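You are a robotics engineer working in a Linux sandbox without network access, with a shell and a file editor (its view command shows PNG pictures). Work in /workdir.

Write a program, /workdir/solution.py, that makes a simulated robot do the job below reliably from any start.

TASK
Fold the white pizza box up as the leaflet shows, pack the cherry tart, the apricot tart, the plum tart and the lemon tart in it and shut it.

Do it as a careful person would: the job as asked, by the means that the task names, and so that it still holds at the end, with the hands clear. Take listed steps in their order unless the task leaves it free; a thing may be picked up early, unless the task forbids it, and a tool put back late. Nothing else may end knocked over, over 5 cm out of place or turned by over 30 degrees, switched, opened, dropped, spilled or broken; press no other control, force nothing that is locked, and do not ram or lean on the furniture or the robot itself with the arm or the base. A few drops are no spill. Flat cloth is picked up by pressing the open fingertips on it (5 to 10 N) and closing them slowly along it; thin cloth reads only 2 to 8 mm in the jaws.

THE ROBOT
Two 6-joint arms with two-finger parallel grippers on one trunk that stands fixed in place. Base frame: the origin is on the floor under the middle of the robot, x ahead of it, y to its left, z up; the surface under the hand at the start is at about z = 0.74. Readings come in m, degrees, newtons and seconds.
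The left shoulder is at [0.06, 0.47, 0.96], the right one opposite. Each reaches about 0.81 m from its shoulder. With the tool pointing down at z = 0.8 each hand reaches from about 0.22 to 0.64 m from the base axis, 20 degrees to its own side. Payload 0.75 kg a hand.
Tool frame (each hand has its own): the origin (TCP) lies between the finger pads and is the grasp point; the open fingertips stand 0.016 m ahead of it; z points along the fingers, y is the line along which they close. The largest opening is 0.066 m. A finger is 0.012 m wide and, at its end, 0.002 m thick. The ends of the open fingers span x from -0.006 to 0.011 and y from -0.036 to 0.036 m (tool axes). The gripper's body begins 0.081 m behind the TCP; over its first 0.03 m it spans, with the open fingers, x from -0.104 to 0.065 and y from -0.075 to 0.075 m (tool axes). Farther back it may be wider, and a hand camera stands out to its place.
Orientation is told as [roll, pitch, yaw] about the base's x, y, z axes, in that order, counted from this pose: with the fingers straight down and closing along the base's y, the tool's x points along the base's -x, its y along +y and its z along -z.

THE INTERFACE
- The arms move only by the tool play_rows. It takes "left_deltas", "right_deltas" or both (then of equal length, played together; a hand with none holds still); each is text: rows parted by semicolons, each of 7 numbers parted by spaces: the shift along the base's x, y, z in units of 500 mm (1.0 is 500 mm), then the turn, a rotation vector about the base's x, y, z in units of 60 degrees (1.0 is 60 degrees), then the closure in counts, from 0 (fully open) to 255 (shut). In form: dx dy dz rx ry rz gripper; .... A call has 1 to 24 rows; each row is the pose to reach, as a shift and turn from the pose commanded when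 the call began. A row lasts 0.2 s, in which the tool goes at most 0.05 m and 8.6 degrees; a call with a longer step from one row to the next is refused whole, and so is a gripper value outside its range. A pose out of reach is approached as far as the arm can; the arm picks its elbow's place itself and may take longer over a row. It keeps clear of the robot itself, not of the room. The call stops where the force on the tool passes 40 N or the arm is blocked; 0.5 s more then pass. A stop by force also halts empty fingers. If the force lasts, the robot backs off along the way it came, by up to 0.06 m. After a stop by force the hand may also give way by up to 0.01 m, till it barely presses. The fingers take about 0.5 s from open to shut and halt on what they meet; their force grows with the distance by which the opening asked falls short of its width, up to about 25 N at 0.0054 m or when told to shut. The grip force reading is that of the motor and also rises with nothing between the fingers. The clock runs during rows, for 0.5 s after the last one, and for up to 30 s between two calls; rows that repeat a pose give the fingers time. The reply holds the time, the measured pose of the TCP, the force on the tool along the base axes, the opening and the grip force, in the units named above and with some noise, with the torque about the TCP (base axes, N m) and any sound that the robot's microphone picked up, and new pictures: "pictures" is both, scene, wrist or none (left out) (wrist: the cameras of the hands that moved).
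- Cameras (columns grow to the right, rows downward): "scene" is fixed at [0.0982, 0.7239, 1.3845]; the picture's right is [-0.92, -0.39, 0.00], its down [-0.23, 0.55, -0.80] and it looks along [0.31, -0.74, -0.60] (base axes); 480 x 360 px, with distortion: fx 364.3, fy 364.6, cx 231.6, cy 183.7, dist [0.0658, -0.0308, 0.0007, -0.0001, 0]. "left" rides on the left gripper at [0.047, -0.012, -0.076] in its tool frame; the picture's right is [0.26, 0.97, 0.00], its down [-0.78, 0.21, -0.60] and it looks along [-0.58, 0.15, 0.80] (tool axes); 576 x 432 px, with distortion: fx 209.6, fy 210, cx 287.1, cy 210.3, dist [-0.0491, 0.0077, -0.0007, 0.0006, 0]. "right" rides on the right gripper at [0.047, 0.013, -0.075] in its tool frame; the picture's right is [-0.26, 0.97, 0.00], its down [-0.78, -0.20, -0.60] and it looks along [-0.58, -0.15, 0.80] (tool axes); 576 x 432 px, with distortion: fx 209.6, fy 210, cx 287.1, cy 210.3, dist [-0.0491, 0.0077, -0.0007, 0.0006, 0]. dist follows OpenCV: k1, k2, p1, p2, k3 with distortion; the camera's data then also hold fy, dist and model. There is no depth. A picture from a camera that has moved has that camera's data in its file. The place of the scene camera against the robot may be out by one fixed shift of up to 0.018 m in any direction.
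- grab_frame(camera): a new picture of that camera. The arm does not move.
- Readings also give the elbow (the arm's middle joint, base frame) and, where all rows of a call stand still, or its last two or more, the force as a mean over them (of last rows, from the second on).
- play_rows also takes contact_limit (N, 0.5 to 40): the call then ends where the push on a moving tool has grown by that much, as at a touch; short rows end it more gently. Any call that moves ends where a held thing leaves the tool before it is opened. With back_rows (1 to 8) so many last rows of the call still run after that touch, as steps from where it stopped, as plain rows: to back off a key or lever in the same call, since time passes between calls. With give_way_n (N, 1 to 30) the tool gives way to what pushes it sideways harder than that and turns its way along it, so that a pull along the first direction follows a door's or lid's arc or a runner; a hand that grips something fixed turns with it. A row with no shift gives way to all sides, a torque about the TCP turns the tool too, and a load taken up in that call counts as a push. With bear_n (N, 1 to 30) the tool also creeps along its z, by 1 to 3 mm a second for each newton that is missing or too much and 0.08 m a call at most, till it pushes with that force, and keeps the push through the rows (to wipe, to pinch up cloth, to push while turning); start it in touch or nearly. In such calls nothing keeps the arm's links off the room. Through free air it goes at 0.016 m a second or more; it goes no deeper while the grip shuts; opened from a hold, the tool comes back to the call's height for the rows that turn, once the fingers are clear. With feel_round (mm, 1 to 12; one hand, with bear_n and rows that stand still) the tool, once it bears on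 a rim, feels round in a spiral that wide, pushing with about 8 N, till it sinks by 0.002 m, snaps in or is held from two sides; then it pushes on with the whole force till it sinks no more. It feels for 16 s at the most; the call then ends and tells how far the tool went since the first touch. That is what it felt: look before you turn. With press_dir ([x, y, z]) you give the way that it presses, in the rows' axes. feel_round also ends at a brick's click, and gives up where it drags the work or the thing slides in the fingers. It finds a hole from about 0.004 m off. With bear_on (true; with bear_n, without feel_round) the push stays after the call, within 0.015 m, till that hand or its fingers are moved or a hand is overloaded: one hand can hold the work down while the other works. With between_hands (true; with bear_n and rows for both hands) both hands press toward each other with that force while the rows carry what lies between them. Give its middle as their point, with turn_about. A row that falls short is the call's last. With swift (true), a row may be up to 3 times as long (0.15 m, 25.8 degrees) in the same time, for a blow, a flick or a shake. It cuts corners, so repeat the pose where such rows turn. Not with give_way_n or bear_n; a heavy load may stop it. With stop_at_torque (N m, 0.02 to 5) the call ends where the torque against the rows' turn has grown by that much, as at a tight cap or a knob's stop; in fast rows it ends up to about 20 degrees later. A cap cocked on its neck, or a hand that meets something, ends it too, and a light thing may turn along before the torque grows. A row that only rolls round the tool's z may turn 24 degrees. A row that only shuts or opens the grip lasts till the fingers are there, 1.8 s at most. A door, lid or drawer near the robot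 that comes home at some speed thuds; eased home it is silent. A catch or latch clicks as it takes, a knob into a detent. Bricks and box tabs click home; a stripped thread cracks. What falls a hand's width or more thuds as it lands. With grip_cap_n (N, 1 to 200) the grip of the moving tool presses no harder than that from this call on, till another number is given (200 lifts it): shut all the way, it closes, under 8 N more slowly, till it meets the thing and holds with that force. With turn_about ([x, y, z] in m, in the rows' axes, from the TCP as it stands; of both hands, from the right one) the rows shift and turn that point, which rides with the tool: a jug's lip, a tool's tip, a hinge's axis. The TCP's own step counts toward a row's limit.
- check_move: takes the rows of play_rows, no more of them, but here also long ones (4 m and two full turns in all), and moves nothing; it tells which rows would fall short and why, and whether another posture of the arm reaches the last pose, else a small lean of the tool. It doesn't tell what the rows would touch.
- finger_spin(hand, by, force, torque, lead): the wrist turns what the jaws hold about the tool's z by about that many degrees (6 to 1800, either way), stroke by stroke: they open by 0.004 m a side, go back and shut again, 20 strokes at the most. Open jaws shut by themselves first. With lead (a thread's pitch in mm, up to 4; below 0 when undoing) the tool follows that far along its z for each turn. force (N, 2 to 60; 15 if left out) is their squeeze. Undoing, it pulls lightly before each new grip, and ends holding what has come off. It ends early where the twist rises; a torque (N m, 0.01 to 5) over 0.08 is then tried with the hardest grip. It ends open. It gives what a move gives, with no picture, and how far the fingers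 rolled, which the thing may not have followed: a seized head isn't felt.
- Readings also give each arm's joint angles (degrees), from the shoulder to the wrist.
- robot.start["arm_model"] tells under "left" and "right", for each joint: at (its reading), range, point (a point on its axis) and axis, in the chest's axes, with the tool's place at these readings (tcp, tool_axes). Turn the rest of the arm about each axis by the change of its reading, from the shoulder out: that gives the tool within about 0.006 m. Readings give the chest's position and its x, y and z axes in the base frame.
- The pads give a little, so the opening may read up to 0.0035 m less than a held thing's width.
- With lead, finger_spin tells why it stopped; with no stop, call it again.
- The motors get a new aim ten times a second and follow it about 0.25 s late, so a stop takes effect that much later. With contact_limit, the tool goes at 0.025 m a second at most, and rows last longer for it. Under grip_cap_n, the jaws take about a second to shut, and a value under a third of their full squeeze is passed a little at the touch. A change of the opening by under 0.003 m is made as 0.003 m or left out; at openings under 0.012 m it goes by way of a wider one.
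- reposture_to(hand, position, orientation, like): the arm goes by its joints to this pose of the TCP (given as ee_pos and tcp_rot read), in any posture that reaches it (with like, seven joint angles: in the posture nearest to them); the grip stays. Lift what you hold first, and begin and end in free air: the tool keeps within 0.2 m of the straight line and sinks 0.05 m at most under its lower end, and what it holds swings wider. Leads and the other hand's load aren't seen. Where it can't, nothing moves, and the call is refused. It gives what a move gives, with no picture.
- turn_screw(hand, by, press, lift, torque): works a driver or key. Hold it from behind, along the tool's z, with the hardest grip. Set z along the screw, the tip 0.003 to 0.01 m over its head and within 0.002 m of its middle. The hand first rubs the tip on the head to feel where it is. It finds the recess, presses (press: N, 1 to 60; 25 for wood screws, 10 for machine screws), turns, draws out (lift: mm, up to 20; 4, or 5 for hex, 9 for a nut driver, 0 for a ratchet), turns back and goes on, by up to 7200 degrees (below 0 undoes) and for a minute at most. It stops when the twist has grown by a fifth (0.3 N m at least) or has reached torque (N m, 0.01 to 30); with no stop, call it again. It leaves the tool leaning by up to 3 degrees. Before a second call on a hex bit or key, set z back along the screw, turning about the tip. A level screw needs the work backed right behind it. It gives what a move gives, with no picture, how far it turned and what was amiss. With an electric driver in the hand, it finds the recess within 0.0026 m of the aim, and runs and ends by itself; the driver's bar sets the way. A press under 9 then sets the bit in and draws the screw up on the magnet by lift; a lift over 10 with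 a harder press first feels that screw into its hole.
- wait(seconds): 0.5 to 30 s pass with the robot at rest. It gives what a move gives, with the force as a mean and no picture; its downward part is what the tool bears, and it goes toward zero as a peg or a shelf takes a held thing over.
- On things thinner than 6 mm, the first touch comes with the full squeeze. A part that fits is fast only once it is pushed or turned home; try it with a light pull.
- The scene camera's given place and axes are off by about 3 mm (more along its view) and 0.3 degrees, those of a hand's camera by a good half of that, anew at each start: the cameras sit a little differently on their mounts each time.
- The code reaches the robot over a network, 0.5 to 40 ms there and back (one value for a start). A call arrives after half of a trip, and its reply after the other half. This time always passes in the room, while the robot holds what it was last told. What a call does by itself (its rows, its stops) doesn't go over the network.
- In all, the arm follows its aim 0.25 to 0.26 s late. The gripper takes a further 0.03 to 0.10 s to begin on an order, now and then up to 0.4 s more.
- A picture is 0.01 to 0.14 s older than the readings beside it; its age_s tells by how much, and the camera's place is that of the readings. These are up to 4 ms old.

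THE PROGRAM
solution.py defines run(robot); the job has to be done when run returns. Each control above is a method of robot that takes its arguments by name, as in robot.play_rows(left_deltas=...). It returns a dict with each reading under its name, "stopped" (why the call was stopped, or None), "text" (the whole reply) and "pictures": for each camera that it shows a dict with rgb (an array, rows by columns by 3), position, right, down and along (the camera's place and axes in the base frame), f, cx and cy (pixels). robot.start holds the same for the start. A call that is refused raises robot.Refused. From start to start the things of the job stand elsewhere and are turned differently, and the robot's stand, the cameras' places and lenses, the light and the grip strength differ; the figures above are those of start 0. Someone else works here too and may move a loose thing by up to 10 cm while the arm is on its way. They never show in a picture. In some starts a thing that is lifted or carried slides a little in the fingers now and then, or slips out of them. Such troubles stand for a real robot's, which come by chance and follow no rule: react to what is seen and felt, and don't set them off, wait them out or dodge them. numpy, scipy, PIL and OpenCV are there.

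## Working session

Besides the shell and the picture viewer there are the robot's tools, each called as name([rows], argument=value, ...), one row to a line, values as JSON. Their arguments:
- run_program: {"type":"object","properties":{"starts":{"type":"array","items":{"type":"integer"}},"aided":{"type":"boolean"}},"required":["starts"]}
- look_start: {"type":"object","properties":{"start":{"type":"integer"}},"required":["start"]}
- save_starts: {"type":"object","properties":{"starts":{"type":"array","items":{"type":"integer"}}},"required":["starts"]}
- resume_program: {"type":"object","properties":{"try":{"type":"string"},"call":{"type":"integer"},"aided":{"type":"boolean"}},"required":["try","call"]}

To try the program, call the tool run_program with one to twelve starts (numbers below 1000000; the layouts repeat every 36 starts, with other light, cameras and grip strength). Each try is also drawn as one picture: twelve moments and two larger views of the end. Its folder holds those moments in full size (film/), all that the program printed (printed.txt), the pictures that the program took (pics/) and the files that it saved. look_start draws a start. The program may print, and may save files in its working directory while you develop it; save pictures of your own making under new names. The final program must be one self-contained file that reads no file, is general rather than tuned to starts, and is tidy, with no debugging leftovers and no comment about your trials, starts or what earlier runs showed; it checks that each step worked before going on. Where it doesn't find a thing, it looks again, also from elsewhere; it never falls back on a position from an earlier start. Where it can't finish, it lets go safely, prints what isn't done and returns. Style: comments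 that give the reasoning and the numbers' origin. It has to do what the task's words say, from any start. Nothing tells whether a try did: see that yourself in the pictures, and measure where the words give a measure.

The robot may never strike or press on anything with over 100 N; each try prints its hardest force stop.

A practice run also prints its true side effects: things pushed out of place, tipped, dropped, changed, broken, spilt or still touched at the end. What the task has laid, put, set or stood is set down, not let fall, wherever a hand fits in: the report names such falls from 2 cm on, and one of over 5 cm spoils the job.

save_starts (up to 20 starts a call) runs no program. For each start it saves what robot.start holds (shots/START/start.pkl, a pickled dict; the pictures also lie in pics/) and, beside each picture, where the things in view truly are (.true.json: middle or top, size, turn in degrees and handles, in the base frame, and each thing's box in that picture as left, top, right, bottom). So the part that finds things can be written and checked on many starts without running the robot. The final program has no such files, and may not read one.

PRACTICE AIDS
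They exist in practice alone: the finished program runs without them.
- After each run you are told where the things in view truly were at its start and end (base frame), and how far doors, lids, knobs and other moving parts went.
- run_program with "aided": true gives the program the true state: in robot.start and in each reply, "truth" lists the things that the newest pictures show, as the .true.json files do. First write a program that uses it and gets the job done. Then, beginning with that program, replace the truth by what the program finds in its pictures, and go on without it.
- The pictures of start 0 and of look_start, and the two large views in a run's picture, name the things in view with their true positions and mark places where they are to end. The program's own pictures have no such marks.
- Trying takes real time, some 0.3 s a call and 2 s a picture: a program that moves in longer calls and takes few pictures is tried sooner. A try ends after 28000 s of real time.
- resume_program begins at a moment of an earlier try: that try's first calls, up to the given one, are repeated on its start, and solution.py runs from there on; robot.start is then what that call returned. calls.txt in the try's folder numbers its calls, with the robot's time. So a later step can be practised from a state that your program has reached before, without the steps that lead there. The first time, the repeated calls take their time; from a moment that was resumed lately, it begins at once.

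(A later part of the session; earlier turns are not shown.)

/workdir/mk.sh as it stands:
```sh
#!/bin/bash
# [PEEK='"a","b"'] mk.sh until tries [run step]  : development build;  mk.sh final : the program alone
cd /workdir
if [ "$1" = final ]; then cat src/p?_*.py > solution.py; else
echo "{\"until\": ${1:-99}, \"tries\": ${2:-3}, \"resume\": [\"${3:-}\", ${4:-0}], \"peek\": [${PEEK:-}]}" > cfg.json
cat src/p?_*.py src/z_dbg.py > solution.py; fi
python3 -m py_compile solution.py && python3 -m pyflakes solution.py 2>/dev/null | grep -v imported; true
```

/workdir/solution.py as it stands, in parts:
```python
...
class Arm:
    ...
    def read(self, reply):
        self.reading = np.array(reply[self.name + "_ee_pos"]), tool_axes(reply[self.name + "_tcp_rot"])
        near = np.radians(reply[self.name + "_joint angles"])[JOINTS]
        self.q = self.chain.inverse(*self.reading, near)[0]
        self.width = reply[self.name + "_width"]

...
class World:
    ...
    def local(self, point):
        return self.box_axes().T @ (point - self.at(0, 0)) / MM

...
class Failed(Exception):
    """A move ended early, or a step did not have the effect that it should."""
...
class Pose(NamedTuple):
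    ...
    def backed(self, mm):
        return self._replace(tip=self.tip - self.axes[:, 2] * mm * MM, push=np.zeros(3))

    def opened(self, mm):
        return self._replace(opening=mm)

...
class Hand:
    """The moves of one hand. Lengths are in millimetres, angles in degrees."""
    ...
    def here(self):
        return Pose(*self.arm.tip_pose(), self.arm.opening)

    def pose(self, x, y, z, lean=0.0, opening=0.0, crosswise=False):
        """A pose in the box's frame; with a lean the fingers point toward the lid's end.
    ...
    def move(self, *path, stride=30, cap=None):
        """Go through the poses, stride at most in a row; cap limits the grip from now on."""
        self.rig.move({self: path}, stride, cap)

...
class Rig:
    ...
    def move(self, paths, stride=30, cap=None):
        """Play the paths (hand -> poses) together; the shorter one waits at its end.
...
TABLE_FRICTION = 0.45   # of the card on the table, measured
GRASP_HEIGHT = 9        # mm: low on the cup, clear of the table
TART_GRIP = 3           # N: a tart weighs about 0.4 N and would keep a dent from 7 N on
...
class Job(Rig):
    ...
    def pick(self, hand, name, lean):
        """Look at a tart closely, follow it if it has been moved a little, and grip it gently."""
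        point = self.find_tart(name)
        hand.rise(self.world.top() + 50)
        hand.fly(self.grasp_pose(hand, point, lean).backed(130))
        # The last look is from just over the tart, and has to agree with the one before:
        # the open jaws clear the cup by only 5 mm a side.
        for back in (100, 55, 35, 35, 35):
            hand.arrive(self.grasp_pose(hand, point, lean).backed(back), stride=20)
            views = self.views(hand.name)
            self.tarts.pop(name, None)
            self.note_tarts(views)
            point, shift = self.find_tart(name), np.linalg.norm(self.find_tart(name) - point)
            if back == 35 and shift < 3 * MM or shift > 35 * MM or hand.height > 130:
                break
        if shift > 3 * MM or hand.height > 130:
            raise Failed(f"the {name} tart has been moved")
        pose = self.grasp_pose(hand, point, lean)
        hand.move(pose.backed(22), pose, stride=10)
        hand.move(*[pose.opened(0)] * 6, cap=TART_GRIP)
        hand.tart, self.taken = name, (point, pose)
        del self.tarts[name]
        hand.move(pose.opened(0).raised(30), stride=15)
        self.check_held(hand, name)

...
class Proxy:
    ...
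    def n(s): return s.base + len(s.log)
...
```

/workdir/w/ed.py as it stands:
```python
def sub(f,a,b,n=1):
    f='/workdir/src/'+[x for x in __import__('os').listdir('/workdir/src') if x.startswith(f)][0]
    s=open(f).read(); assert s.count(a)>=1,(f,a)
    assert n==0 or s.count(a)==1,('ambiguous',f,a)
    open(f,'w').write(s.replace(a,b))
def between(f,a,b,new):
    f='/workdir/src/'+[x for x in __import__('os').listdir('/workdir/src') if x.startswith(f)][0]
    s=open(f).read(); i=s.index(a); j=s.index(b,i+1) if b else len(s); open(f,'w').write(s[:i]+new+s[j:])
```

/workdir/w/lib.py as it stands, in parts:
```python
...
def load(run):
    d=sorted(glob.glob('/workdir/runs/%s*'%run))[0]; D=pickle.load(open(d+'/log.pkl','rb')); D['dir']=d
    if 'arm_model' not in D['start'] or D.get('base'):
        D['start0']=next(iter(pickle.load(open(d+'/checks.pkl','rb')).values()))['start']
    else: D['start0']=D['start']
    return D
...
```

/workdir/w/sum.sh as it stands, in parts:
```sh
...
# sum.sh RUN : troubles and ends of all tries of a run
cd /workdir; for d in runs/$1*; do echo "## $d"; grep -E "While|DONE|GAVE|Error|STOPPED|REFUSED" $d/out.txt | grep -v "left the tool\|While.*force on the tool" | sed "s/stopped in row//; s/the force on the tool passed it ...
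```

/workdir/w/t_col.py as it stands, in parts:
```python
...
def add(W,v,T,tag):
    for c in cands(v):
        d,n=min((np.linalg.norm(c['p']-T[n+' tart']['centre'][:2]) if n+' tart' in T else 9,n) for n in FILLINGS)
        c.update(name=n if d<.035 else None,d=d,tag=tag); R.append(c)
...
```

```bash
cd /workdir && sed -n 238,268p runs/120_start40/calls.txt | tr '\n' ';'; ls runs/120_start40/pics/*.png | sed 's/.*\///' | awk -F_ '$1>245 && $1<300' | tr '\n' ' '; python3 - <<'EOF'
import json,glob
for f in sorted(glob.glob('/workdir/runs/120_start40/pics/2[5-9]*.json')):
    j=json.load(open(f)); print(f[-16:],[round(v,3) for v in j['position']], [k for k in j if k not in ('position','right','down','along','f','fy','cx','cy','dist','model')] if f.endswith('left.json') and 0 else '')
EOF
```

```text
238 388.8 s play_rows;239 388.8 s grab_frame;240 388.8 s grab_frame;241 388.9 s grab_frame;242 390.9 s reposture_to;243 392.1 s reposture_to;244 393.9 s play_rows;245 395.4 s play_rows;246 396.7 s play_rows;247 398.0 s play_rows;248 398.0 s grab_frame;249 398.1 s grab_frame;250 400.9 s play_rows;251 403.5 s play_rows;252 405.0 s play_rows;253 407.5 s play_rows;254 409.2 s play_rows;255 410.5 s play_rows;256 413.0 s play_rows;257 414.8 s play_rows;258 416.3 s play_rows;259 417.6 s reposture_to;260 418.8 s play_rows;261 420.5 s play_rows;262 421.9 s reposture_to;263 423.0 s play_rows;264 423.0 s grab_frame;265 423.0 s grab_frame;266 423.1 s grab_frame;267 428.0 s reposture_to;268 429.4 s reposture_to;250_right.png 252_right.png 261_right.png 263_right.png 268_left.png 269_right.png 276_scene.png 277_left.png 278_right.png 285_left.png 286_right.png s/250_right.json [0.403, -0.22, 0.911] 
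s/252_right.json [0.291, -0.209, 0.892] 
s/261_right.json [0.406, -0.217, 0.911] 
s/263_right.json [0.293, -0.206, 0.889] 
cs/268_left.json [0.408, 0.152, 0.874] 
s/269_right.json [0.377, -0.238, 0.89] 
s/276_scene.json [0.402, 0.825, 1.377] 
cs/277_left.json [0.383, 0.222, 0.923] 
s/278_right.json [0.346, -0.173, 0.933] 
cs/285_left.json [0.355, 0.118, 0.907] 
s/286_right.json [0.365, -0.094, 0.835] 
```

```bash
cd /workdir && ls runs/120_start40/pics/*.png | sed 's/.*\///' | awk -F_ '$1>284 && $1<345' | tr '\n' ' '; python3 - <<'EOF'
import cv2,glob,numpy as np
d='/workdir/runs/120_start40/pics/'
fs=[f for f in sorted(glob.glob(d+'*.png')) if 284<int(f.split('/')[-1].split('_')[0])<312][:6]
ims=[cv2.resize((255*(cv2.imread(f)/255)**0.55).astype(np.uint8),(480,360)) for f in fs]
for im,f in zip(ims,fs): cv2.putText(im,f.split('/')[-1],(3,14),0,0.5,(0,255,255),1)
while len(ims)<6: ims.append(np.zeros_like(ims[0]))
cv2.imwrite('/workdir/w/t.png',np.vstack([np.hstack(ims[:3]),np.hstack(ims[3:])]))
EOF
```

```text
285_left.png 286_right.png 302_scene.png 303_left.png 304_right.png 308_left.png 309_right.png 316_scene.png 317_left.png 318_right.png 322_left.png 323_right.png 328_scene.png 329_left.png 330_right.png 337_left.png 338_right.png 342_left.png 
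```

View /workdir/w/t.png

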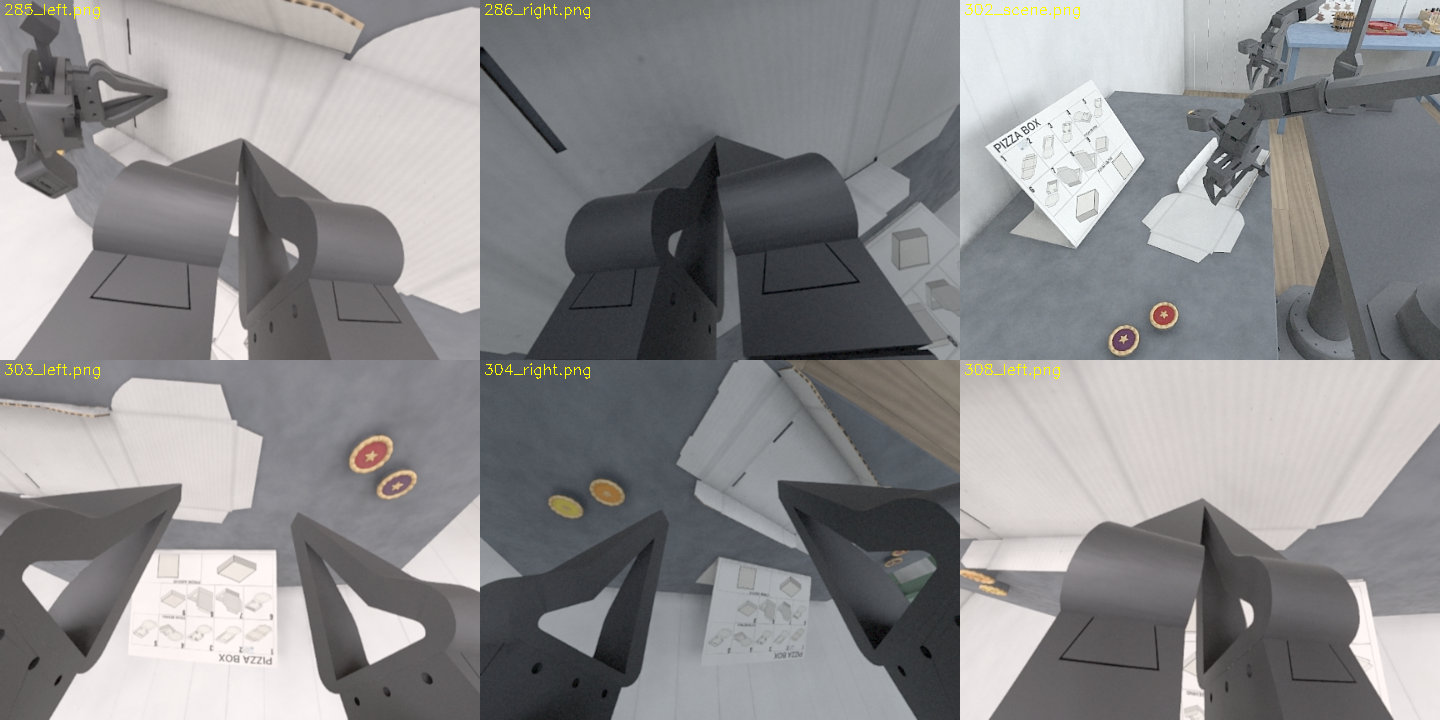

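```bash
cd /workdir && python3 - <<'EOF'
exec(open('w/ed.py').read())
sub('p6','GRASP_HEIGHT = 9        # mm: low on the cup, clear of the table','GRASP_HEIGHT = 7        # mm: clear of the table, and so low that a tart can slide 12 mm and still be held')
sub('p6','hand.move(pose.backed(22), pose, stride=10)','hand.move(pose.backed(24), pose, stride=10)')
sub('p6','(100, 55, 35, 35, 35)','(100, 58, 37, 37, 37)')
sub('p6','if back == 35 and shift','if back == 37 and shift')
EOF
cat > w/x6.py <<'EOF'

# ---- experiment: a grip lost on the high way over the lid
_arr = Hand.arrive; DONE = set()
def x_arrive(self, *path, stride=30):
    if self.tart in ('cherry', 'plum') and len(path) == 3 and self.tart not in DONE:
        mode = (int(round(self.rig.robot.start['left_ee_pos'][0] * 1e4)) + 2 * len(DONE)) % 4
        DONE.add(self.tart); a, b, c = path
        mid = lambda p, q, t: p._replace(tip=p.tip + (q.tip - p.tip) * t)
        self.move(*[[a], [a, mid(a, b, 0.65)], [a, b], [a, b, mid(b, c, 0.4)]][mode], stride=25)
        print(self.rig.robot.n(), 'X drop', self.tart, 'mode', mode, self.world.local(self.here().tip))
        self.move(*[self.here().opened(60)] * 3); self.move(*[self.here().opened(0)] * 2)
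        raise Failed('X left the tool')
    return _arr(self, *path, stride=stride)
Hand.arrive = x_arrive
EOF
./mk.sh 99 10; cat w/x6.py >> solution.py; python3 - <<'EOF'
import pickle,glob
for s in (16,19,20,21,24,28,30,31,32,33,34):
    D=pickle.load(open(glob.glob('/workdir/runs/117_start%d/log.pkl'%s)[0],'rb')); print(s,int(round(D['start']['left_ee_pos'][0]*1e4))%4,len(D['log']),end='; ')
EOF
```

```text
16 2 686; 19 1 739; 20 0 719; 21 1 684; 24 2 807; 28 2 733; 30 3 750; 31 1 689; 32 0 925; 33 3 720; 34 0 803; 
```

run_program(starts=[16,20,21,31,33,30], aided=true)

```text
start 16: the program ran to its end; ended at 1207 s after 759 calls; force stops 0; side effects: cherry tart was dropped, not set down; cherry tart was let fall 19 cm into its place; picture: runs/122_start16/film.png
truly, at the start (base frame, m): white pizza box middle [0.331, -0.021, 0.741], turned 5.0 degrees; cherry tart middle [0.284, 0.434, 0.751], turned 54.0 degrees; white pizza box inside top [0.331, -0.019, 0.743], turned 5.0 degrees; apricot tart middle [0.412, -0.323, 0.751], turned 23.0 degrees; plum tart middle [0.503, 0.345, 0.751], turned 16.0 degrees; lemon tart middle [0.311, -0.349, 0.751], turned 172.0 degrees; white pizza box right lid wing middle [0.416, 0.227, 0.741], turned to 0.0 degrees (shut 90.0, open 0.0); white pizza box lid middle [0.311, 0.214, 0.741], turned to 0.0 degrees (shut 90.0, open 0.0); white pizza box right back ear middle [0.436, 0.109, 0.741], turned to 0.0 degrees (shut 90.0, open 0.0); white pizza box back wall middle [0.321, 0.099, 0.741], turned to -0.0 degrees (shut 90.0, open 0.0); white pizza box lid flap middle [0.301, 0.325, 0.741], turned to 0.0 degrees (shut 90.0, open 0.0); white pizza box left lid wing middle [0.205, 0.208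, 0.741], turned to 0.0 degrees (shut 90.0, open 0.0); white pizza box front wall middle [0.342, -0.141, 0.741], turned to -0.0 degrees (shut 90.0, open 0.0); white pizza box wall top middle [0.344, -0.169, 0.741], turned to -0.0 degrees (shut 90.0, open 0.0); white pizza box left back ear middle [0.206, 0.089, 0.741], turned to 0.0 degrees (shut 90.0, open 0.0); white pizza box right side middle [0.447, -0.011, 0.741], turned to 0.0 degrees (shut 90.0, open 0.0)
truly, at the end (base frame, m): white pizza box middle [0.41, -0.028, 0.786], turned -2.0 degrees; cherry tart middle [0.449, 0.084, 0.754], turned 17.0 degrees; white pizza box inside top [0.41, -0.026, 0.786], turned -2.0 degrees; apricot tart middle [0.505, -0.382, 0.751], turned 12.0 degrees; plum tart middle [0.507, 0.393, 0.751], turned 22.0 degrees; lemon tart middle [0.345, -0.472, 0.751], turned 146.0 degrees; white pizza box wall top middle [0.408, -0.089, 0.871], turned to 84.6 degrees (shut 90.0, open 0.0); white pizza box front wall middle [0.408, -0.103, 0.851], turned to 89.4 degrees (shut 90.0, open 0.0); white pizza box inner wall middle [0.408, -0.096, 0.849], turned to 94.5 degrees (shut 90.0, open 0.0); white pizza box left front ear middle [0.345, -0.098, 0.85], turned to 89.6 degrees (shut 90.0, open 0.0); white pizza box left lid wing middle [0.329, 0.203, 0.763], turned to 87.0 degrees (shut 90.0, open 0.0); white pizza box lid flap middle [0.42, 0.301, 0.763], turned to 50.2 degrees (shut 90.0, open 0.0); white pizza box left side middle [0.319, -0.014, 0.807], turned to 88.9 degrees (shut 90.0, open 0.0); white pizza box lid middle [0.417, 0.197, 0.744], turned to 1.8 degrees (shut 90.0, open 0.0); white pizza box right lid wing middle [0.505, 0.197, 0.763], turned to 87.9 degrees (shut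 90.0, open 0.0); white pizza box right side middle [0.502, -0.02, 0.807], turned to 88.9 degrees (shut 90.0, open 0.0)
truly, parts that move: white pizza box right lid wing turns from 90 (shut) to 0 (open) degrees: 0 at the start, 0 to 161.9 on the way, 87.9 at the end; white pizza box lid turns from 90 (shut) to 0 (open) degrees: 0 at the start, -1.4 to 18.4 on the way, 1.8 at the end; white pizza box right back ear turns from 90 (shut) to 0 (open) degrees: 0 at the start, -8 to 168.8 on the way, 98.4 at the end; white pizza box back wall turns from 90 (shut) to 0 (open) degrees: -0 at the start, -0.2 to 90.5 on the way, 27.2 at the end; white pizza box lid flap turns from 90 (shut) to 0 (open) degrees: 0 at the start, 0 to 97.6 on the way, 50.2 at the end; white pizza box left lid wing turns from 90 (shut) to 0 (open) degrees: 0 at the start, 0 to 160.3 on the way, 87 at the end; white pizza box front wall turns from 90 (shut) to 0 (open) degrees: -0 at the start, -0.2 to 91.4 on the way, 89.4 at the end; white pizza box wall top turns from 90 (shut) to 0 (open) degrees: -0 at the start, -0.5 to 106.6 on the way, 84.6 at the end

start 20: the program ran to its end; ended at 2408 s after 1425 calls; force stops 1, the hardest at 40 N; side effects: none; picture: runs/122_start20/film.png
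truly, at the start (base frame, m): white pizza box middle [0.375, 0.028, 0.741], turned 32.0 degrees; cherry tart middle [0.385, 0.393, 0.751], turned -178.0 degrees; white pizza box inside top [0.374, 0.029, 0.743], turned 32.0 degrees; apricot tart middle [0.443, -0.255, 0.751], turned -21.0 degrees; plum tart middle [0.433, 0.31, 0.751], turned -84.0 degrees; lemon tart middle [0.274, -0.356, 0.751], turned -7.0 degrees; white pizza box right back ear middle [0.409, 0.191, 0.741], turned to 0.0 degrees (shut 90.0, open 0.0); white pizza box left front ear middle [0.341, -0.137, 0.741], turned to -0.0 degrees (shut 90.0, open 0.0); white pizza box right lid wing middle [0.338, 0.287, 0.741], turned to 0.0 degrees (shut 90.0, open 0.0); white pizza box back wall middle [0.311, 0.13, 0.741], turned to -0.0 degrees (shut 90.0, open 0.0); white pizza box lid middle [0.25, 0.228, 0.741], turned to -0.0 degrees (shut 90.0, open 0.0); white pizza box left side middle [0.276, -0.033, 0.741], turned to 0.0 degrees (shut 90.0, open 0.0); white pizza box front wall middle [0.438, -0.075, 0.741], turned to -0.0 degrees (shut 90.0, open 0.0); white pizza box wall top middle [0.453, -0.098, 0.741], turned to -0.0 degrees (shut 90.0, open 0.0); white pizza box inner wall middle [0.467, -0.121, 0.741], turned to 0.0 degrees (shut 90.0, open 0.0); white pizza box right side middle [0.473, 0.089, 0.741], turned to 0.0 degrees (shut 90.0, open 0.0)
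truly, at the end (base frame, m): white pizza box middle [0.415, -0.041, 0.741], turned -5.0 degrees; cherry tart middle [0.452, -0.008, 0.754], turned 143.0 degrees; white pizza box inside top [0.416, -0.039, 0.743], turned -5.0 degrees; apricot tart middle [0.445, -0.075, 0.754], turned -6.0 degrees; plum tart middle [0.384, 0.001, 0.754], turned -117.0 degrees; lemon tart middle [0.379, -0.069, 0.754], turned 42.0 degrees; white pizza box wall top middle [0.407, -0.134, 0.79], turned to 86.6 degrees (shut 90.0, open 0.0); white pizza box front wall middle [0.406, -0.137, 0.766], turned to 89.4 degrees (shut 90.0, open 0.0); white pizza box back wall middle [0.427, 0.08, 0.742], turned to 1.5 degrees (shut 90.0, open 0.0); white pizza box right back ear middle [0.489, 0.046, 0.766], turned to 89.3 degrees (shut 90.0, open 0.0); white pizza box inner wall middle [0.407, -0.13, 0.766], turned to 92.5 degrees (shut 90.0, open 0.0); white pizza box left back ear middle [0.36, 0.061, 0.766], turned to 84.5 degrees (shut 90.0, open 0.0); white pizza box lid middle [0.437, 0.195, 0.745], turned to -0.2 degrees (shut 90.0, open 0.0); white pizza box right lid wing middle [0.525, 0.189, 0.764], turned to 87.3 degrees (shut 90.0, open 0.0); white pizza box left lid wing middle [0.35, 0.206, 0.764], turned to 86.9 degrees (shut 90.0, open 0.0); white pizza box lid flap middle [0.447, 0.299, 0.761], turned to 43.3 degrees (shut 90.0, open 0.0)
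truly, parts that move: white pizza box right back ear turns from 90 (shut) to 0 (open) degrees: 0 at the start, -7.7 to 169.3 on the way, 89.3 at the end; white pizza box left front ear turns from 90 (shut) to 0 (open) degrees: -0 at the start, -8.4 to 146.7 on the way, 89.6 at the end; white pizza box right lid wing turns from 90 (shut) to 0 (open) degrees: 0 at the start, 0 to 158.5 on the way, 87.3 at the end; white pizza box back wall turns from 90 (shut) to 0 (open) degrees: -0 at the start, -0.5 to 63.7 on the way, 1.5 at the end; white pizza box lid turns from 90 (shut) to 0 (open) degrees: -0 at the start, -1.4 to 17.7 on the way, -0.2 at the end; white pizza box left side turns from 90 (shut) to 0 (open) degrees: 0 at the start, 0 to 141 on the way, 89 at the end; white pizza box front wall turns from 90 (shut) to 0 (open) degrees: -0 at the start, -0.2 to 89.9 on the way, 89.4 at the end; white pizza box wall top turns from 90 (shut) to 0 (open) degrees: -0 at the start, -0.2 to 109 on the way, 86.6 at the end

start 21: the program ran to its end; ended at 1218 s after 790 calls; force stops 1, the hardest at 40 N; side effects: cherry tart was dropped, not set down; cherry tart was let fall 20 cm into its place; picture: runs/122_start21/film.png
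truly, at the start (base frame, m): white pizza box middle [0.434, -0.171, 0.741], turned 23.0 degrees; cherry tart middle [0.39, 0.402, 0.751], turned -170.0 degrees; white pizza box inside top [0.433, -0.169, 0.743], turned 23.0 degrees; apricot tart middle [0.405, -0.471, 0.751], turned 91.0 degrees; plum tart middle [0.326, 0.291, 0.751], turned -99.0 degrees; lemon tart middle [0.582, -0.445, 0.751], turned 114.0 degrees; white pizza box lid middle [0.341, 0.046, 0.741], turned to -0.0 degrees (shut 90.0, open 0.0); white pizza box left front ear middle [0.376, -0.329, 0.741], turned to -0.0 degrees (shut 90.0, open 0.0); white pizza box back wall middle [0.387, -0.06, 0.741], turned to -0.0 degrees (shut 90.0, open 0.0); white pizza box right lid wing middle [0.437, 0.091, 0.741], turned to 0.0 degrees (shut 90.0, open 0.0); white pizza box inner wall middle [0.503, -0.332, 0.741], turned to 0.0 degrees (shut 90.0, open 0.0); white pizza box left lid wing middle [0.243, 0.008, 0.741], turned to 0.0 degrees (shut 90.0, open 0.0); white pizza box wall top middle [0.492, -0.307, 0.741], turned to -0.0 degrees (shut 90.0, open 0.0); white pizza box front wall middle [0.481, -0.282, 0.741], turned to -0.0 degrees (shut 90.0, open 0.0); white pizza box lid flap middle [0.298, 0.149, 0.741], turned to 0.0 degrees (shut 90.0, open 0.0); white pizza box right back ear middle [0.493, -0.015, 0.741], turned to 0.0 degrees (shut 90.0, open 0.0)
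truly, at the end (base frame, m): white pizza box middle [0.418, -0.037, 0.779], turned -3.0 degrees; cherry tart middle [0.434, 0.206, 0.754], turned -170.0 degrees; white pizza box inside top [0.418, -0.035, 0.78], turned -3.0 degrees; apricot tart middle [0.405, -0.471, 0.751], turned 91.0 degrees; plum tart middle [0.481, 0.398, 0.751], turned -74.0 degrees; lemon tart middle [0.582, -0.445, 0.751], turned 114.0 degrees; white pizza box wall top middle [0.414, -0.105, 0.86], turned to 88.0 degrees (shut 90.0, open 0.0); white pizza box front wall middle [0.414, -0.117, 0.839], turned to 89.4 degrees (shut 90.0, open 0.0); white pizza box inner wall middle [0.414, -0.11, 0.836], turned to 91.1 degrees (shut 90.0, open 0.0); white pizza box left front ear middle [0.351, -0.11, 0.838], turned to 89.6 degrees (shut 90.0, open 0.0); white pizza box left lid wing middle [0.344, 0.199, 0.76], turned to 89.9 degrees (shut 90.0, open 0.0); white pizza box lid flap middle [0.436, 0.295, 0.756], turned to 49.6 degrees (shut 90.0, open 0.0); white pizza box left side middle [0.327, -0.023, 0.801], turned to 89.1 degrees (shut 90.0, open 0.0); white pizza box lid middle [0.43, 0.191, 0.741], turned to 0.0 degrees (shut 90.0, open 0.0); white pizza box right lid wing middle [0.518, 0.19, 0.76], turned to 89.0 degrees (shut 90.0, open 0.0); white pizza box right side middle [0.51, -0.033, 0.801], turned to 89.1 degrees (shut 90.0, open 0.0)
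truly, parts that move: white pizza box lid turns from 90 (shut) to 0 (open) degrees: -0 at the start, -1.4 to 18 on the way, 0 at the end; white pizza box left front ear turns from 90 (shut) to 0 (open) degrees: -0 at the start, -8.4 to 142.8 on the way, 89.6 at the end; white pizza box back wall turns from 90 (shut) to 0 (open) degrees: -0 at the start, -0.7 to 64.6 on the way, 22.8 at the end; white pizza box right lid wing turns from 90 (shut) to 0 (open) degrees: 0 at the start, 0 to 157.8 on the way, 89 at the end; white pizza box inner wall turns from 90 (shut) to 0 (open) degrees: 0 at the start, 0 to 108.3 on the way, 91.1 at the end; white pizza box left lid wing turns from 90 (shut) to 0 (open) degrees: 0 at the start, 0 to 161.6 on the way, 89.9 at the end; white pizza box wall top turns from 90 (shut) to 0 (open) degrees: -0 at the start, -0.5 to 107 on the way, 88 at the end; white pizza box front wall turns from 90 (shut) to 0 (open) degrees: -0 at the start, -0.2 to 91.1 on the way, 89.4 at the end

start 31: the program ran to its end; ended at 1275 s after 826 calls; force stops 0; side effects: cherry tart was dropped, not set down; cherry tart was let fall 19 cm into its place; picture: runs/122_start31/film.png
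truly, at the start (base frame, m): white pizza box middle [0.427, -0.055, 0.741], turned 18.0 degrees; cherry tart middle [0.532, 0.363, 0.751], turned -45.0 degrees; white pizza box inside top [0.426, -0.053, 0.743], turned 18.0 degrees; apricot tart middle [0.287, -0.313, 0.751], turned -149.0 degrees; plum tart middle [0.314, 0.398, 0.751], turned 106.0 degrees; lemon tart middle [0.531, -0.364, 0.751], turned -101.0 degrees; white pizza box left side middle [0.317, -0.09, 0.741], turned to 0.0 degrees (shut 90.0, open 0.0); white pizza box left front ear middle [0.354, -0.207, 0.741], turned to -0.0 degrees (shut 90.0, open 0.0); white pizza box front wall middle [0.463, -0.17, 0.741], turned to -0.0 degrees (shut 90.0, open 0.0); white pizza box wall top middle [0.472, -0.196, 0.741], turned to -0.0 degrees (shut 90.0, open 0.0); white pizza box left back ear middle [0.28, 0.025, 0.741], turned to 0.0 degrees (shut 90.0, open 0.0); white pizza box inner wall middle [0.48, -0.222, 0.741], turned to 0.0 degrees (shut 90.0, open 0.0); white pizza box left lid wing middle [0.253, 0.141, 0.741], turned to 0.0 degrees (shut 90.0, open 0.0); white pizza box back wall middle [0.39, 0.06, 0.741], turned to -0.0 degrees (shut 90.0, open 0.0); white pizza box lid middle [0.355, 0.17, 0.741], turned to 0.0 degrees (shut 90.0, open 0.0); white pizza box right side middle [0.537, -0.02, 0.741], turned to 0.0 degrees (shut 90.0, open 0.0)
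truly, at the end (base frame, m): white pizza box middle [0.42, -0.031, 0.781], turned -2.0 degrees; cherry tart middle [0.488, 0.236, 0.767], turned 13.0 degrees; white pizza box inside top [0.42, -0.029, 0.781], turned -2.0 degrees; plum tart middle [0.351, 0.413, 0.751], turned 111.0 degrees; lemon tart middle [0.531, -0.364, 0.751], turned -101.0 degrees; white pizza box wall top middle [0.418, -0.097, 0.863], turned to 83.6 degrees (shut 90.0, open 0.0); white pizza box front wall middle [0.417, -0.11, 0.842], turned to 89.4 degrees (shut 90.0, open 0.0); white pizza box inner wall middle [0.417, -0.103, 0.84], turned to 95.5 degrees (shut 90.0, open 0.0); white pizza box left front ear middle [0.355, -0.105, 0.841], turned to 89.6 degrees (shut 90.0, open 0.0); white pizza box left lid wing middle [0.339, 0.203, 0.76], turned to 87.9 degrees (shut 90.0, open 0.0); white pizza box left side middle [0.328, -0.019, 0.803], turned to 88.8 degrees (shut 90.0, open 0.0); white pizza box lid flap middle [0.429, 0.301, 0.757], turned to 50.7 degrees (shut 90.0, open 0.0); white pizza box lid middle [0.426, 0.197, 0.741], turned to -0.0 degrees (shut 90.0, open 0.0); white pizza box right lid wing middle [0.514, 0.197, 0.76], turned to 86.8 degrees (shut 90.0, open 0.0); white pizza box right side middle [0.512, -0.024, 0.803], turned to 88.8 degrees (shut 90.0, open 0.0); white pizza box left back ear middle [0.357, 0.068, 0.764], turned to 84.2 degrees (shut 90.0, open 0.0)
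truly, parts that move: white pizza box left side turns from 90 (shut) to 0 (open) degrees: 0 at the start, 0 to 141.2 on the way, 88.8 at the end; white pizza box left front ear turns from 90 (shut) to 0 (open) degrees: -0 at the start, -8.2 to 148.6 on the way, 89.6 at the end; white pizza box front wall turns from 90 (shut) to 0 (open) degrees: -0 at the start, -0.2 to 91.1 on the way, 89.4 at the end; white pizza box wall top turns from 90 (shut) to 0 (open) degrees: -0 at the start, -0.3 to 107.7 on the way, 83.6 at the end; white pizza box left back ear turns from 90 (shut) to 0 (open) degrees: 0 at the start, -8.3 to 162.6 on the way, 84.2 at the end; white pizza box inner wall turns from 90 (shut) to 0 (open) degrees: 0 at the start, 0 to 108.9 on the way, 95.5 at the end; white pizza box left lid wing turns from 90 (shut) to 0 (open) degrees: 0 at the start, 0 to 161.2 on the way, 87.9 at the end; white pizza box back wall turns from 90 (shut) to 0 (open) degrees: -0 at the start, -0.3 to 63.8 on the way, 23.9 at the end

start 33: the program ran to its end; ended at 1368 s after 872 calls; force stops 0; side effects: cherry tart was dropped, not set down; plum tart was dropped, not set down; cherry tart was let fall 12 cm into its place; plum tart was let fall 17 cm into its place; picture: runs/122_start33/film.png
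truly, at the start (base frame, m): white pizza box middle [0.399, 0.07, 0.741], turned -14.0 degrees; cherry tart middle [0.388, 0.512, 0.751], turned 152.0 degrees; white pizza box inside top [0.399, 0.072, 0.743], turned -14.0 degrees; apricot tart middle [0.458, -0.259, 0.751], turned 113.0 degrees; plum tart middle [0.555, 0.505, 0.751], turned 92.0 degrees; lemon tart middle [0.596, -0.236, 0.751], turned -19.0 degrees; white pizza box lid middle [0.454, 0.3, 0.741], turned to 0.0 degrees (shut 90.0, open 0.0); white pizza box wall top middle [0.364, -0.074, 0.741], turned to -0.0 degrees (shut 90.0, open 0.0); white pizza box front wall middle [0.37, -0.047, 0.741], turned to -0.0 degrees (shut 90.0, open 0.0); white pizza box inner wall middle [0.357, -0.1, 0.741], turned to 0.0 degrees (shut 90.0, open 0.0); white pizza box left lid wing middle [0.352, 0.328, 0.741], turned to 0.0 degrees (shut 90.0, open 0.0); white pizza box back wall middle [0.427, 0.188, 0.741], turned to -0.0 degrees (shut 90.0, open 0.0); white pizza box left front ear middle [0.257, -0.021, 0.741], turned to -0.0 degrees (shut 90.0, open 0.0); white pizza box right lid wing middle [0.558, 0.278, 0.741], turned to 0.0 degrees (shut 90.0, open 0.0); white pizza box lid flap middle [0.48, 0.408, 0.741], turned to 0.0 degrees (shut 90.0, open 0.0); white pizza box left back ear middle [0.315, 0.214, 0.741], turned to 0.0 degrees (shut 90.0, open 0.0)
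truly, at the end (base frame, m): white pizza box middle [0.416, 0.054, 0.741], turned 0.0 degrees; cherry tart middle [0.394, 0.08, 0.767], turned 44.0 degrees; white pizza box inside top [0.416, 0.055, 0.743], turned 0.0 degrees; apricot tart middle [0.446, 0.018, 0.754], turned 134.0 degrees; plum tart middle [0.478, 0.427, 0.751], turned 34.0 degrees; lemon tart middle [0.596, -0.236, 0.751], turned -19.0 degrees; white pizza box wall top middle [0.415, -0.04, 0.79], turned to 84.7 degrees (shut 90.0, open 0.0); white pizza box left lid wing middle [0.329, 0.293, 0.764], turned to 87.2 degrees (shut 90.0, open 0.0); white pizza box lid middle [0.417, 0.29, 0.746], turned to 0.8 degrees (shut 90.0, open 0.0); white pizza box front wall middle [0.415, -0.043, 0.766], turned to 89.4 degrees (shut 90.0, open 0.0); white pizza box left front ear middle [0.353, -0.039, 0.766], turned to 89.6 degrees (shut 90.0, open 0.0); white pizza box inner wall middle [0.415, -0.036, 0.767], turned to 94.4 degrees (shut 90.0, open 0.0); white pizza box left back ear middle [0.351, 0.15, 0.766], turned to 84.4 degrees (shut 90.0, open 0.0); white pizza box right lid wing middle [0.504, 0.292, 0.765], turned to 89.7 degrees (shut 90.0, open 0.0); white pizza box back wall middle [0.416, 0.175, 0.742], turned to 1.2 degrees (shut 90.0, open 0.0); white pizza box right back ear middle [0.481, 0.147, 0.766], turned to 88.8 degrees (shut 90.0, open 0.0)
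truly, parts that move: white pizza box lid turns from 90 (shut) to 0 (open) degrees: 0 at the start, -1.3 to 18.2 on the way, 0.8 at the end; white pizza box wall top turns from 90 (shut) to 0 (open) degrees: -0 at the start, -0.4 to 107.4 on the way, 84.7 at the end; white pizza box front wall turns from 90 (shut) to 0 (open) degrees: -0 at the start, -0.2 to 90.8 on the way, 89.4 at the end; white pizza box inner wall turns from 90 (shut) to 0 (open) degrees: 0 at the start, 0 to 109.1 on the way, 94.4 at the end; white pizza box left lid wing turns from 90 (shut) to 0 (open) degrees: 0 at the start, 0 to 160.5 on the way, 87.2 at the end; white pizza box back wall turns from 90 (shut) to 0 (open) degrees: -0 at the start, -0.7 to 90.5 on the way, 1.2 at the end; white pizza box left front ear turns from 90 (shut) to 0 (open) degrees: -0 at the start, -7.5 to 150.5 on the way, 89.6 at the end; white pizza box right lid wing turns from 90 (shut) to 0 (open) degrees: 0 at the start, 0 to 163.2 on the way, 89.7 at the end

start 30: the program ran to its end; ended at 1594 s after 1283 calls; force stops 0; side effects: plum tart was dropped, not set down; cherry tart was dropped, not set down; plum tart was let fall 19 cm into its place; picture: runs/122_start30/film.png
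truly, at the start (base frame, m): white pizza box middle [0.328, 0.085, 0.741], turned -9.0 degrees; cherry tart middle [0.336, 0.513, 0.751], turned 115.0 degrees; white pizza box inside top [0.328, 0.087, 0.743], turned -9.0 degrees; apricot tart middle [0.286, -0.371, 0.751], turned 92.0 degrees; plum tart middle [0.502, 0.521, 0.751], turned -134.0 degrees; lemon tart middle [0.355, -0.232, 0.751], turned -160.0 degrees; white pizza box right lid wing middle [0.469, 0.305, 0.741], turned to 0.0 degrees (shut 90.0, open 0.0); white pizza box lid middle [0.364, 0.318, 0.741], turned to 0.0 degrees (shut 90.0, open 0.0); white pizza box lid flap middle [0.381, 0.428, 0.741], turned to 0.0 degrees (shut 90.0, open 0.0); white pizza box wall top middle [0.305, -0.062, 0.741], turned to -0.0 degrees (shut 90.0, open 0.0); white pizza box inner wall middle [0.301, -0.088, 0.741], turned to 0.0 degrees (shut 90.0, open 0.0); white pizza box front wall middle [0.309, -0.034, 0.741], turned to -0.0 degrees (shut 90.0, open 0.0); white pizza box right back ear middle [0.46, 0.186, 0.741], turned to 0.0 degrees (shut 90.0, open 0.0); white pizza box back wall middle [0.346, 0.204, 0.741], turned to -0.0 degrees (shut 90.0, open 0.0); white pizza box left front ear middle [0.195, -0.018, 0.741], turned to -0.0 degrees (shut 90.0, open 0.0); white pizza box left lid wing middle [0.26, 0.338, 0.741], turned to 0.0 degrees (shut 90.0, open 0.0)
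truly, at the end (base frame, m): white pizza box middle [0.42, -0.039, 0.741], turned -2.0 degrees; cherry tart middle [0.478, -0.031, 0.767], turned -128.0 degrees; white pizza box inside top [0.42, -0.037, 0.743], turned -2.0 degrees; apricot tart middle [0.383, -0.071, 0.754], turned 120.0 degrees; plum tart middle [0.443, 0.252, 0.754], turned -178.0 degrees; lemon tart middle [0.513, -0.381, 0.751], turned 177.0 degrees; white pizza box left lid wing middle [0.341, 0.204, 0.76], turned to 87.0 degrees (shut 90.0, open 0.0); white pizza box wall top middle [0.417, -0.132, 0.79], turned to 86.3 degrees (shut 90.0, open 0.0); white pizza box lid flap middle [0.432, 0.301, 0.757], turned to 50.7 degrees (shut 90.0, open 0.0); white pizza box front wall middle [0.417, -0.135, 0.766], turned to 89.4 degrees (shut 90.0, open 0.0); white pizza box inner wall middle [0.417, -0.128, 0.766], turned to 92.8 degrees (shut 90.0, open 0.0); white pizza box lid middle [0.429, 0.198, 0.742], turned to -0.1 degrees (shut 90.0, open 0.0); white pizza box left back ear middle [0.359, 0.059, 0.766], turned to 85.4 degrees (shut 90.0, open 0.0); white pizza box left side middle [0.328, -0.035, 0.766], turned to 89.0 degrees (shut 90.0, open 0.0); white pizza box right lid wing middle [0.517, 0.198, 0.76], turned to 87.6 degrees (shut 90.0, open 0.0); white pizza box back wall middle [0.425, 0.082, 0.742], turned to 0.1 degrees (shut 90.0, open 0.0)
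truly, parts that move: white pizza box right lid wing turns from 90 (shut) to 0 (open) degrees: 0 at the start, 0 to 160.3 on the way, 87.6 at the end; white pizza box lid turns from 90 (shut) to 0 (open) degrees: 0 at the start, -1.3 to 17.5 on the way, -0.1 at the end; white pizza box lid flap turns from 90 (shut) to 0 (open) degrees: 0 at the start, 0 to 99.2 on the way, 50.7 at the end; white pizza box wall top turns from 90 (shut) to 0 (open) degrees: -0 at the start, -0.4 to 107.6 on the way, 86.3 at the end; white pizza box inner wall turns from 90 (shut) to 0 (open) degrees: 0 at the start, 0 to 101.8 on the way, 92.8 at the end; white pizza box front wall turns from 90 (shut) to 0 (open) degrees: -0 at the start, -0.2 to 91.3 on the way, 89.4 at the end; white pizza box right back ear turns from 90 (shut) to 0 (open) degrees: 0 at the start, -6.8 to 169.8 on the way, 90.1 at the end; white pizza box back wall turns from 90 (shut) to 0 (open) degrees: -0 at the start, -0.4 to 90.5 on the way, 0.1 at the end
```

```bash
cd /workdir; for d in runs/122_*; do echo "## $d"; grep -E "X |While|DONE|GAVE|Error|REFUSED" $d/out.txt | sed "s/stopped in row//; s/the force on the tool passed its limit at/F/; s/(the readings.*//; s/'side-'.*//" | cut -c1-130 | uniq -c | head -12; done; grep -n "STEP 1[2-7]\|back=" runs/122_start20/out.txt | cut -c1-200 | head -30
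```

```text
## runs/122_start16
      1 610 X drop cherry mode 2 [ 38.  155.9 213.5]
      1 While packing the cherry tart: X left the tool.
      1 While letting go: the cherry tart is not in the fingers.
      9 While packing the cherry tart: the box is not in sight.
      1 GAVE UP
## runs/122_start20
      1 While bending the flap:  5 (left hand): F 40 N 
      1 650 X drop cherry mode 0 [-51.3 469.3 204.6]
      1 While packing the cherry tart: X left the tool.
      1 While letting go: the cherry tart is not in the fingers.
      1 712 X drop plum mode 2 [-30.7 152.2 205.6]
      1 While packing the plum tart: X left the tool.
      1 While letting go: the plum tart is not in the fingers.
      3 While shutting the lid: the flap does not go in.
      7 While shutting the lid: the lid does not stay shut.
      1 GAVE UP
## runs/122_start21
      1 While folding the lid's wings: the box has slid from its station.
      1 While bending the wing-:  3 (left hand): F 40 N 
      1 641 X drop cherry mode 1 [  5.1 257.1 209.8]
      1 While packing the cherry tart: X left the tool.
      1 While letting go: the cherry tart is not in the fingers.
      9 While packing the cherry tart: the box is not in sight.
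      1 GAVE UP
## runs/122_start30
      1 612 X drop cherry mode 3 [ 37.4 107.6 157.9]
      1 While packing the cherry tart: X left the tool.
      1 While letting go: the cherry tart is not in the fingers.
      1 655 X drop plum mode 1 [  3.2 296.3 198.6]
      1 While packing the plum tart: X left the tool.
      1 While letting go: the plum tart is not in the fingers.
      9 While packing the plum tart: the plum tart is not in sight.
      1 GAVE UP
## runs/122_start31
      1 While raising the sides: the box has slid from its station.
      1 While folding and locking the front wall: the hem is not folded between the fingers.
      1 676 X drop cherry mode 1 [ 59.9 253.8 211.1]
      1 While packing the cherry tart: X left the tool.
      1 While letting go: the cherry tart is not in the fingers.
      9 While packing the cherry tart: the box is not in sight.
      1 GAVE UP
## runs/122_start33
      1 While placing the blank: the apricot tart has been moved.
      1 While folding the lid's wings: the box has slid from its station.
      1 628 X drop cherry mode 3 [ 35.6 107.6 155.8]
      1 While packing the cherry tart: X left the tool.
      1 While letting go: the cherry tart is not in the fingers.
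      1 675 X drop plum mode 1 [ 82.5 286.4 188. ]
      1 While packing the plum tart: X left the tool.
      1 While letting go: the plum tart is not in the fingers.
      4 While packing the plum tart: the plum tart is not in the fingers.
      5 While packing the plum tart: the box is not in sight.
      1 GAVE UP
74:== STEP 12 raising the back wall and the lid call 619 t1038 real 622 level 0.3 1.3 
76:627   raise_lid/observe lr q0.99 box 413 -41 -5.1 err -3.1 -0.1 -0.1 back=16.8~1(?0.0) play 0.16
77:635   raise_lid/observe sr q0.96 box 411 -42 -5.2 err -4.3 0.4 -0.2 back=34.0~1(?0.0) play 0.11
78:== STEP 13 packing the cherry tart call 637 t1076 real 646 level 0.3 1.3 
86:== STEP 14 packing the apricot tart call 683 t1143 real 682 level 0.3 1.3 
88:== STEP 15 packing the plum tart call 701 t1170 real 696 level 0.3 1.3 
93:726   <module>/find_box_again slr q0.60 box 409 -43 -5.6 err -5.5 -2.1 -0.6 back=33.3~1(10.7) play 0.09
94:726   <module>/find_box_again slr q0.34 box 412 50 -0.9 err -3.4 91.0 4.1 back=32.1~1(10.7) play 0.31
95:756   pack/observe ls q0.69 box 410 -42 -5.6 err -5.4 -1.1 -0.6 back=33.4~1(1.5) flap=53.7~2(?43.3) play 0.05
96:756   pack/observe ls q0.69 box 410 -42 -5.6 err -5.3 -0.9 -0.6 back=33.4~1(1.5) flap=53.7~2(?43.3) play 0.05
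97:756   pack/observe ls q0.69 box 410 -41 -5.6 err -5.1 -0.2 -0.6 back=33.4~1(1.5) flap=53.7~2(?43.3) play 0.08
98:756   pack/observe ls q0.69 box 409 -43 -5.7 err -5.5 -1.7 -0.7 back=33.4~1(1.5) flap=53.7~2(?43.3) play 0.08
99:756   pack/observe ls q0.69 box 410 -42 -5.6 err -5.0 -0.8 -0.6 back=33.5~1(1.5) flap=53.7~2(?43.3) play 0.04
100:756   pack/observe ls q0.69 box 409 -42 -5.7 err -5.7 -1.0 -0.7 back=33.4~1(1.5) flap=53.7~2(?43.3) play 0.06
101:== STEP 16 packing the lemon tart call 761 t1262 real 742 level 0.3 1.3 
102:774   pack/observe rs q0.84 box 410 -42 -5.5 err -5.4 -0.7 -0.5 back=33.7~1(1.5) flap=53.7~2(43.3) play 0.08
103:774   pack/observe rs q0.83 box 409 -42 -5.5 err -5.5 -0.5 -0.5 back=33.6~1(1.5) flap=53.7~2(43.3) play 0.07
104:774   pack/observe rs q0.83 box 409 -41 -5.4 err -5.6 0.2 -0.4 back=33.6~1(1.5) flap=53.7~2(43.3) play 0.11
105:774   pack/observe rs q0.84 box 410 -42 -5.5 err -5.4 -1.3 -0.5 back=33.7~1(1.5) flap=53.7~2(43.3) play 0.11
106:774   pack/observe rs q0.84 box 410 -42 -5.5 err -5.1 -0.8 -0.5 back=33.6~1(1.5) flap=53.7~2(43.3) play 0.09
107:774   pack/observe rs q0.84 box 409 -41 -5.4 err -5.9 -0.3 -0.4 back=33.7~1(1.5) flap=53.7~2(43.3) play 0.10
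108:== STEP 17 shutting the lid call 779 t1291 real 758 level 0.3 1.3 
109:784   shut/observe sr q0.73 box 409 -42 -5.6 err -5.8 -0.5 -0.6 back=33.7~1(?1.5) flap=53.7~2(43.3) play 0.06
110:784   shut/observe sr q0.73 box 409 -42 -5.7 err -5.8 -0.5 -0.7 back=33.7~1(?1.5) flap=53.7~2(43.3) play 0.06
111:784   shut/observe sr q0.73 box 409 -41 -5.6 err -5.8 0.1 -0.6 back=33.7~1(?1.5) flap=53.8~2(43.3) play 0.07
112:784   shut/observe sr q0.74 box 409 -42 -5.7 err -5.8 -1.2 -0.7 back=33.7~1(?1.5) flap=53.7~2(43.3) play 0.09
113:784   shut/observe sr q0.73 box 410 -42 -5.7 err -5.3 -0.7 -0.7 back=33.7~1(?1.5) flap=53.8~2(43.3) play 0.06
114:784   shut/observe sr q0.74 box 409 -41 -5.6 err -6.3 -0.5 -0.6 back=33.7~1(?1.5) flap=53.7~2(43.3) play 0.06
115:791   lower_lid/observe sr q0.70 box 409 -41 -5.5 err -5.8 -0.3 -0.5 back=90.1~2(1.5) lid=61.5~5(-0.4) flap=48.0~13(?43.3) play 0.04
116:791   lower_lid/observe sr q0.70 box 409 -41 -5.5 err -5.7 -0.3 -0.5 back=90.1~2(1.5) lid=61.5~5(-0.4) flap=48.0~13(?43.3) play 0.04
```

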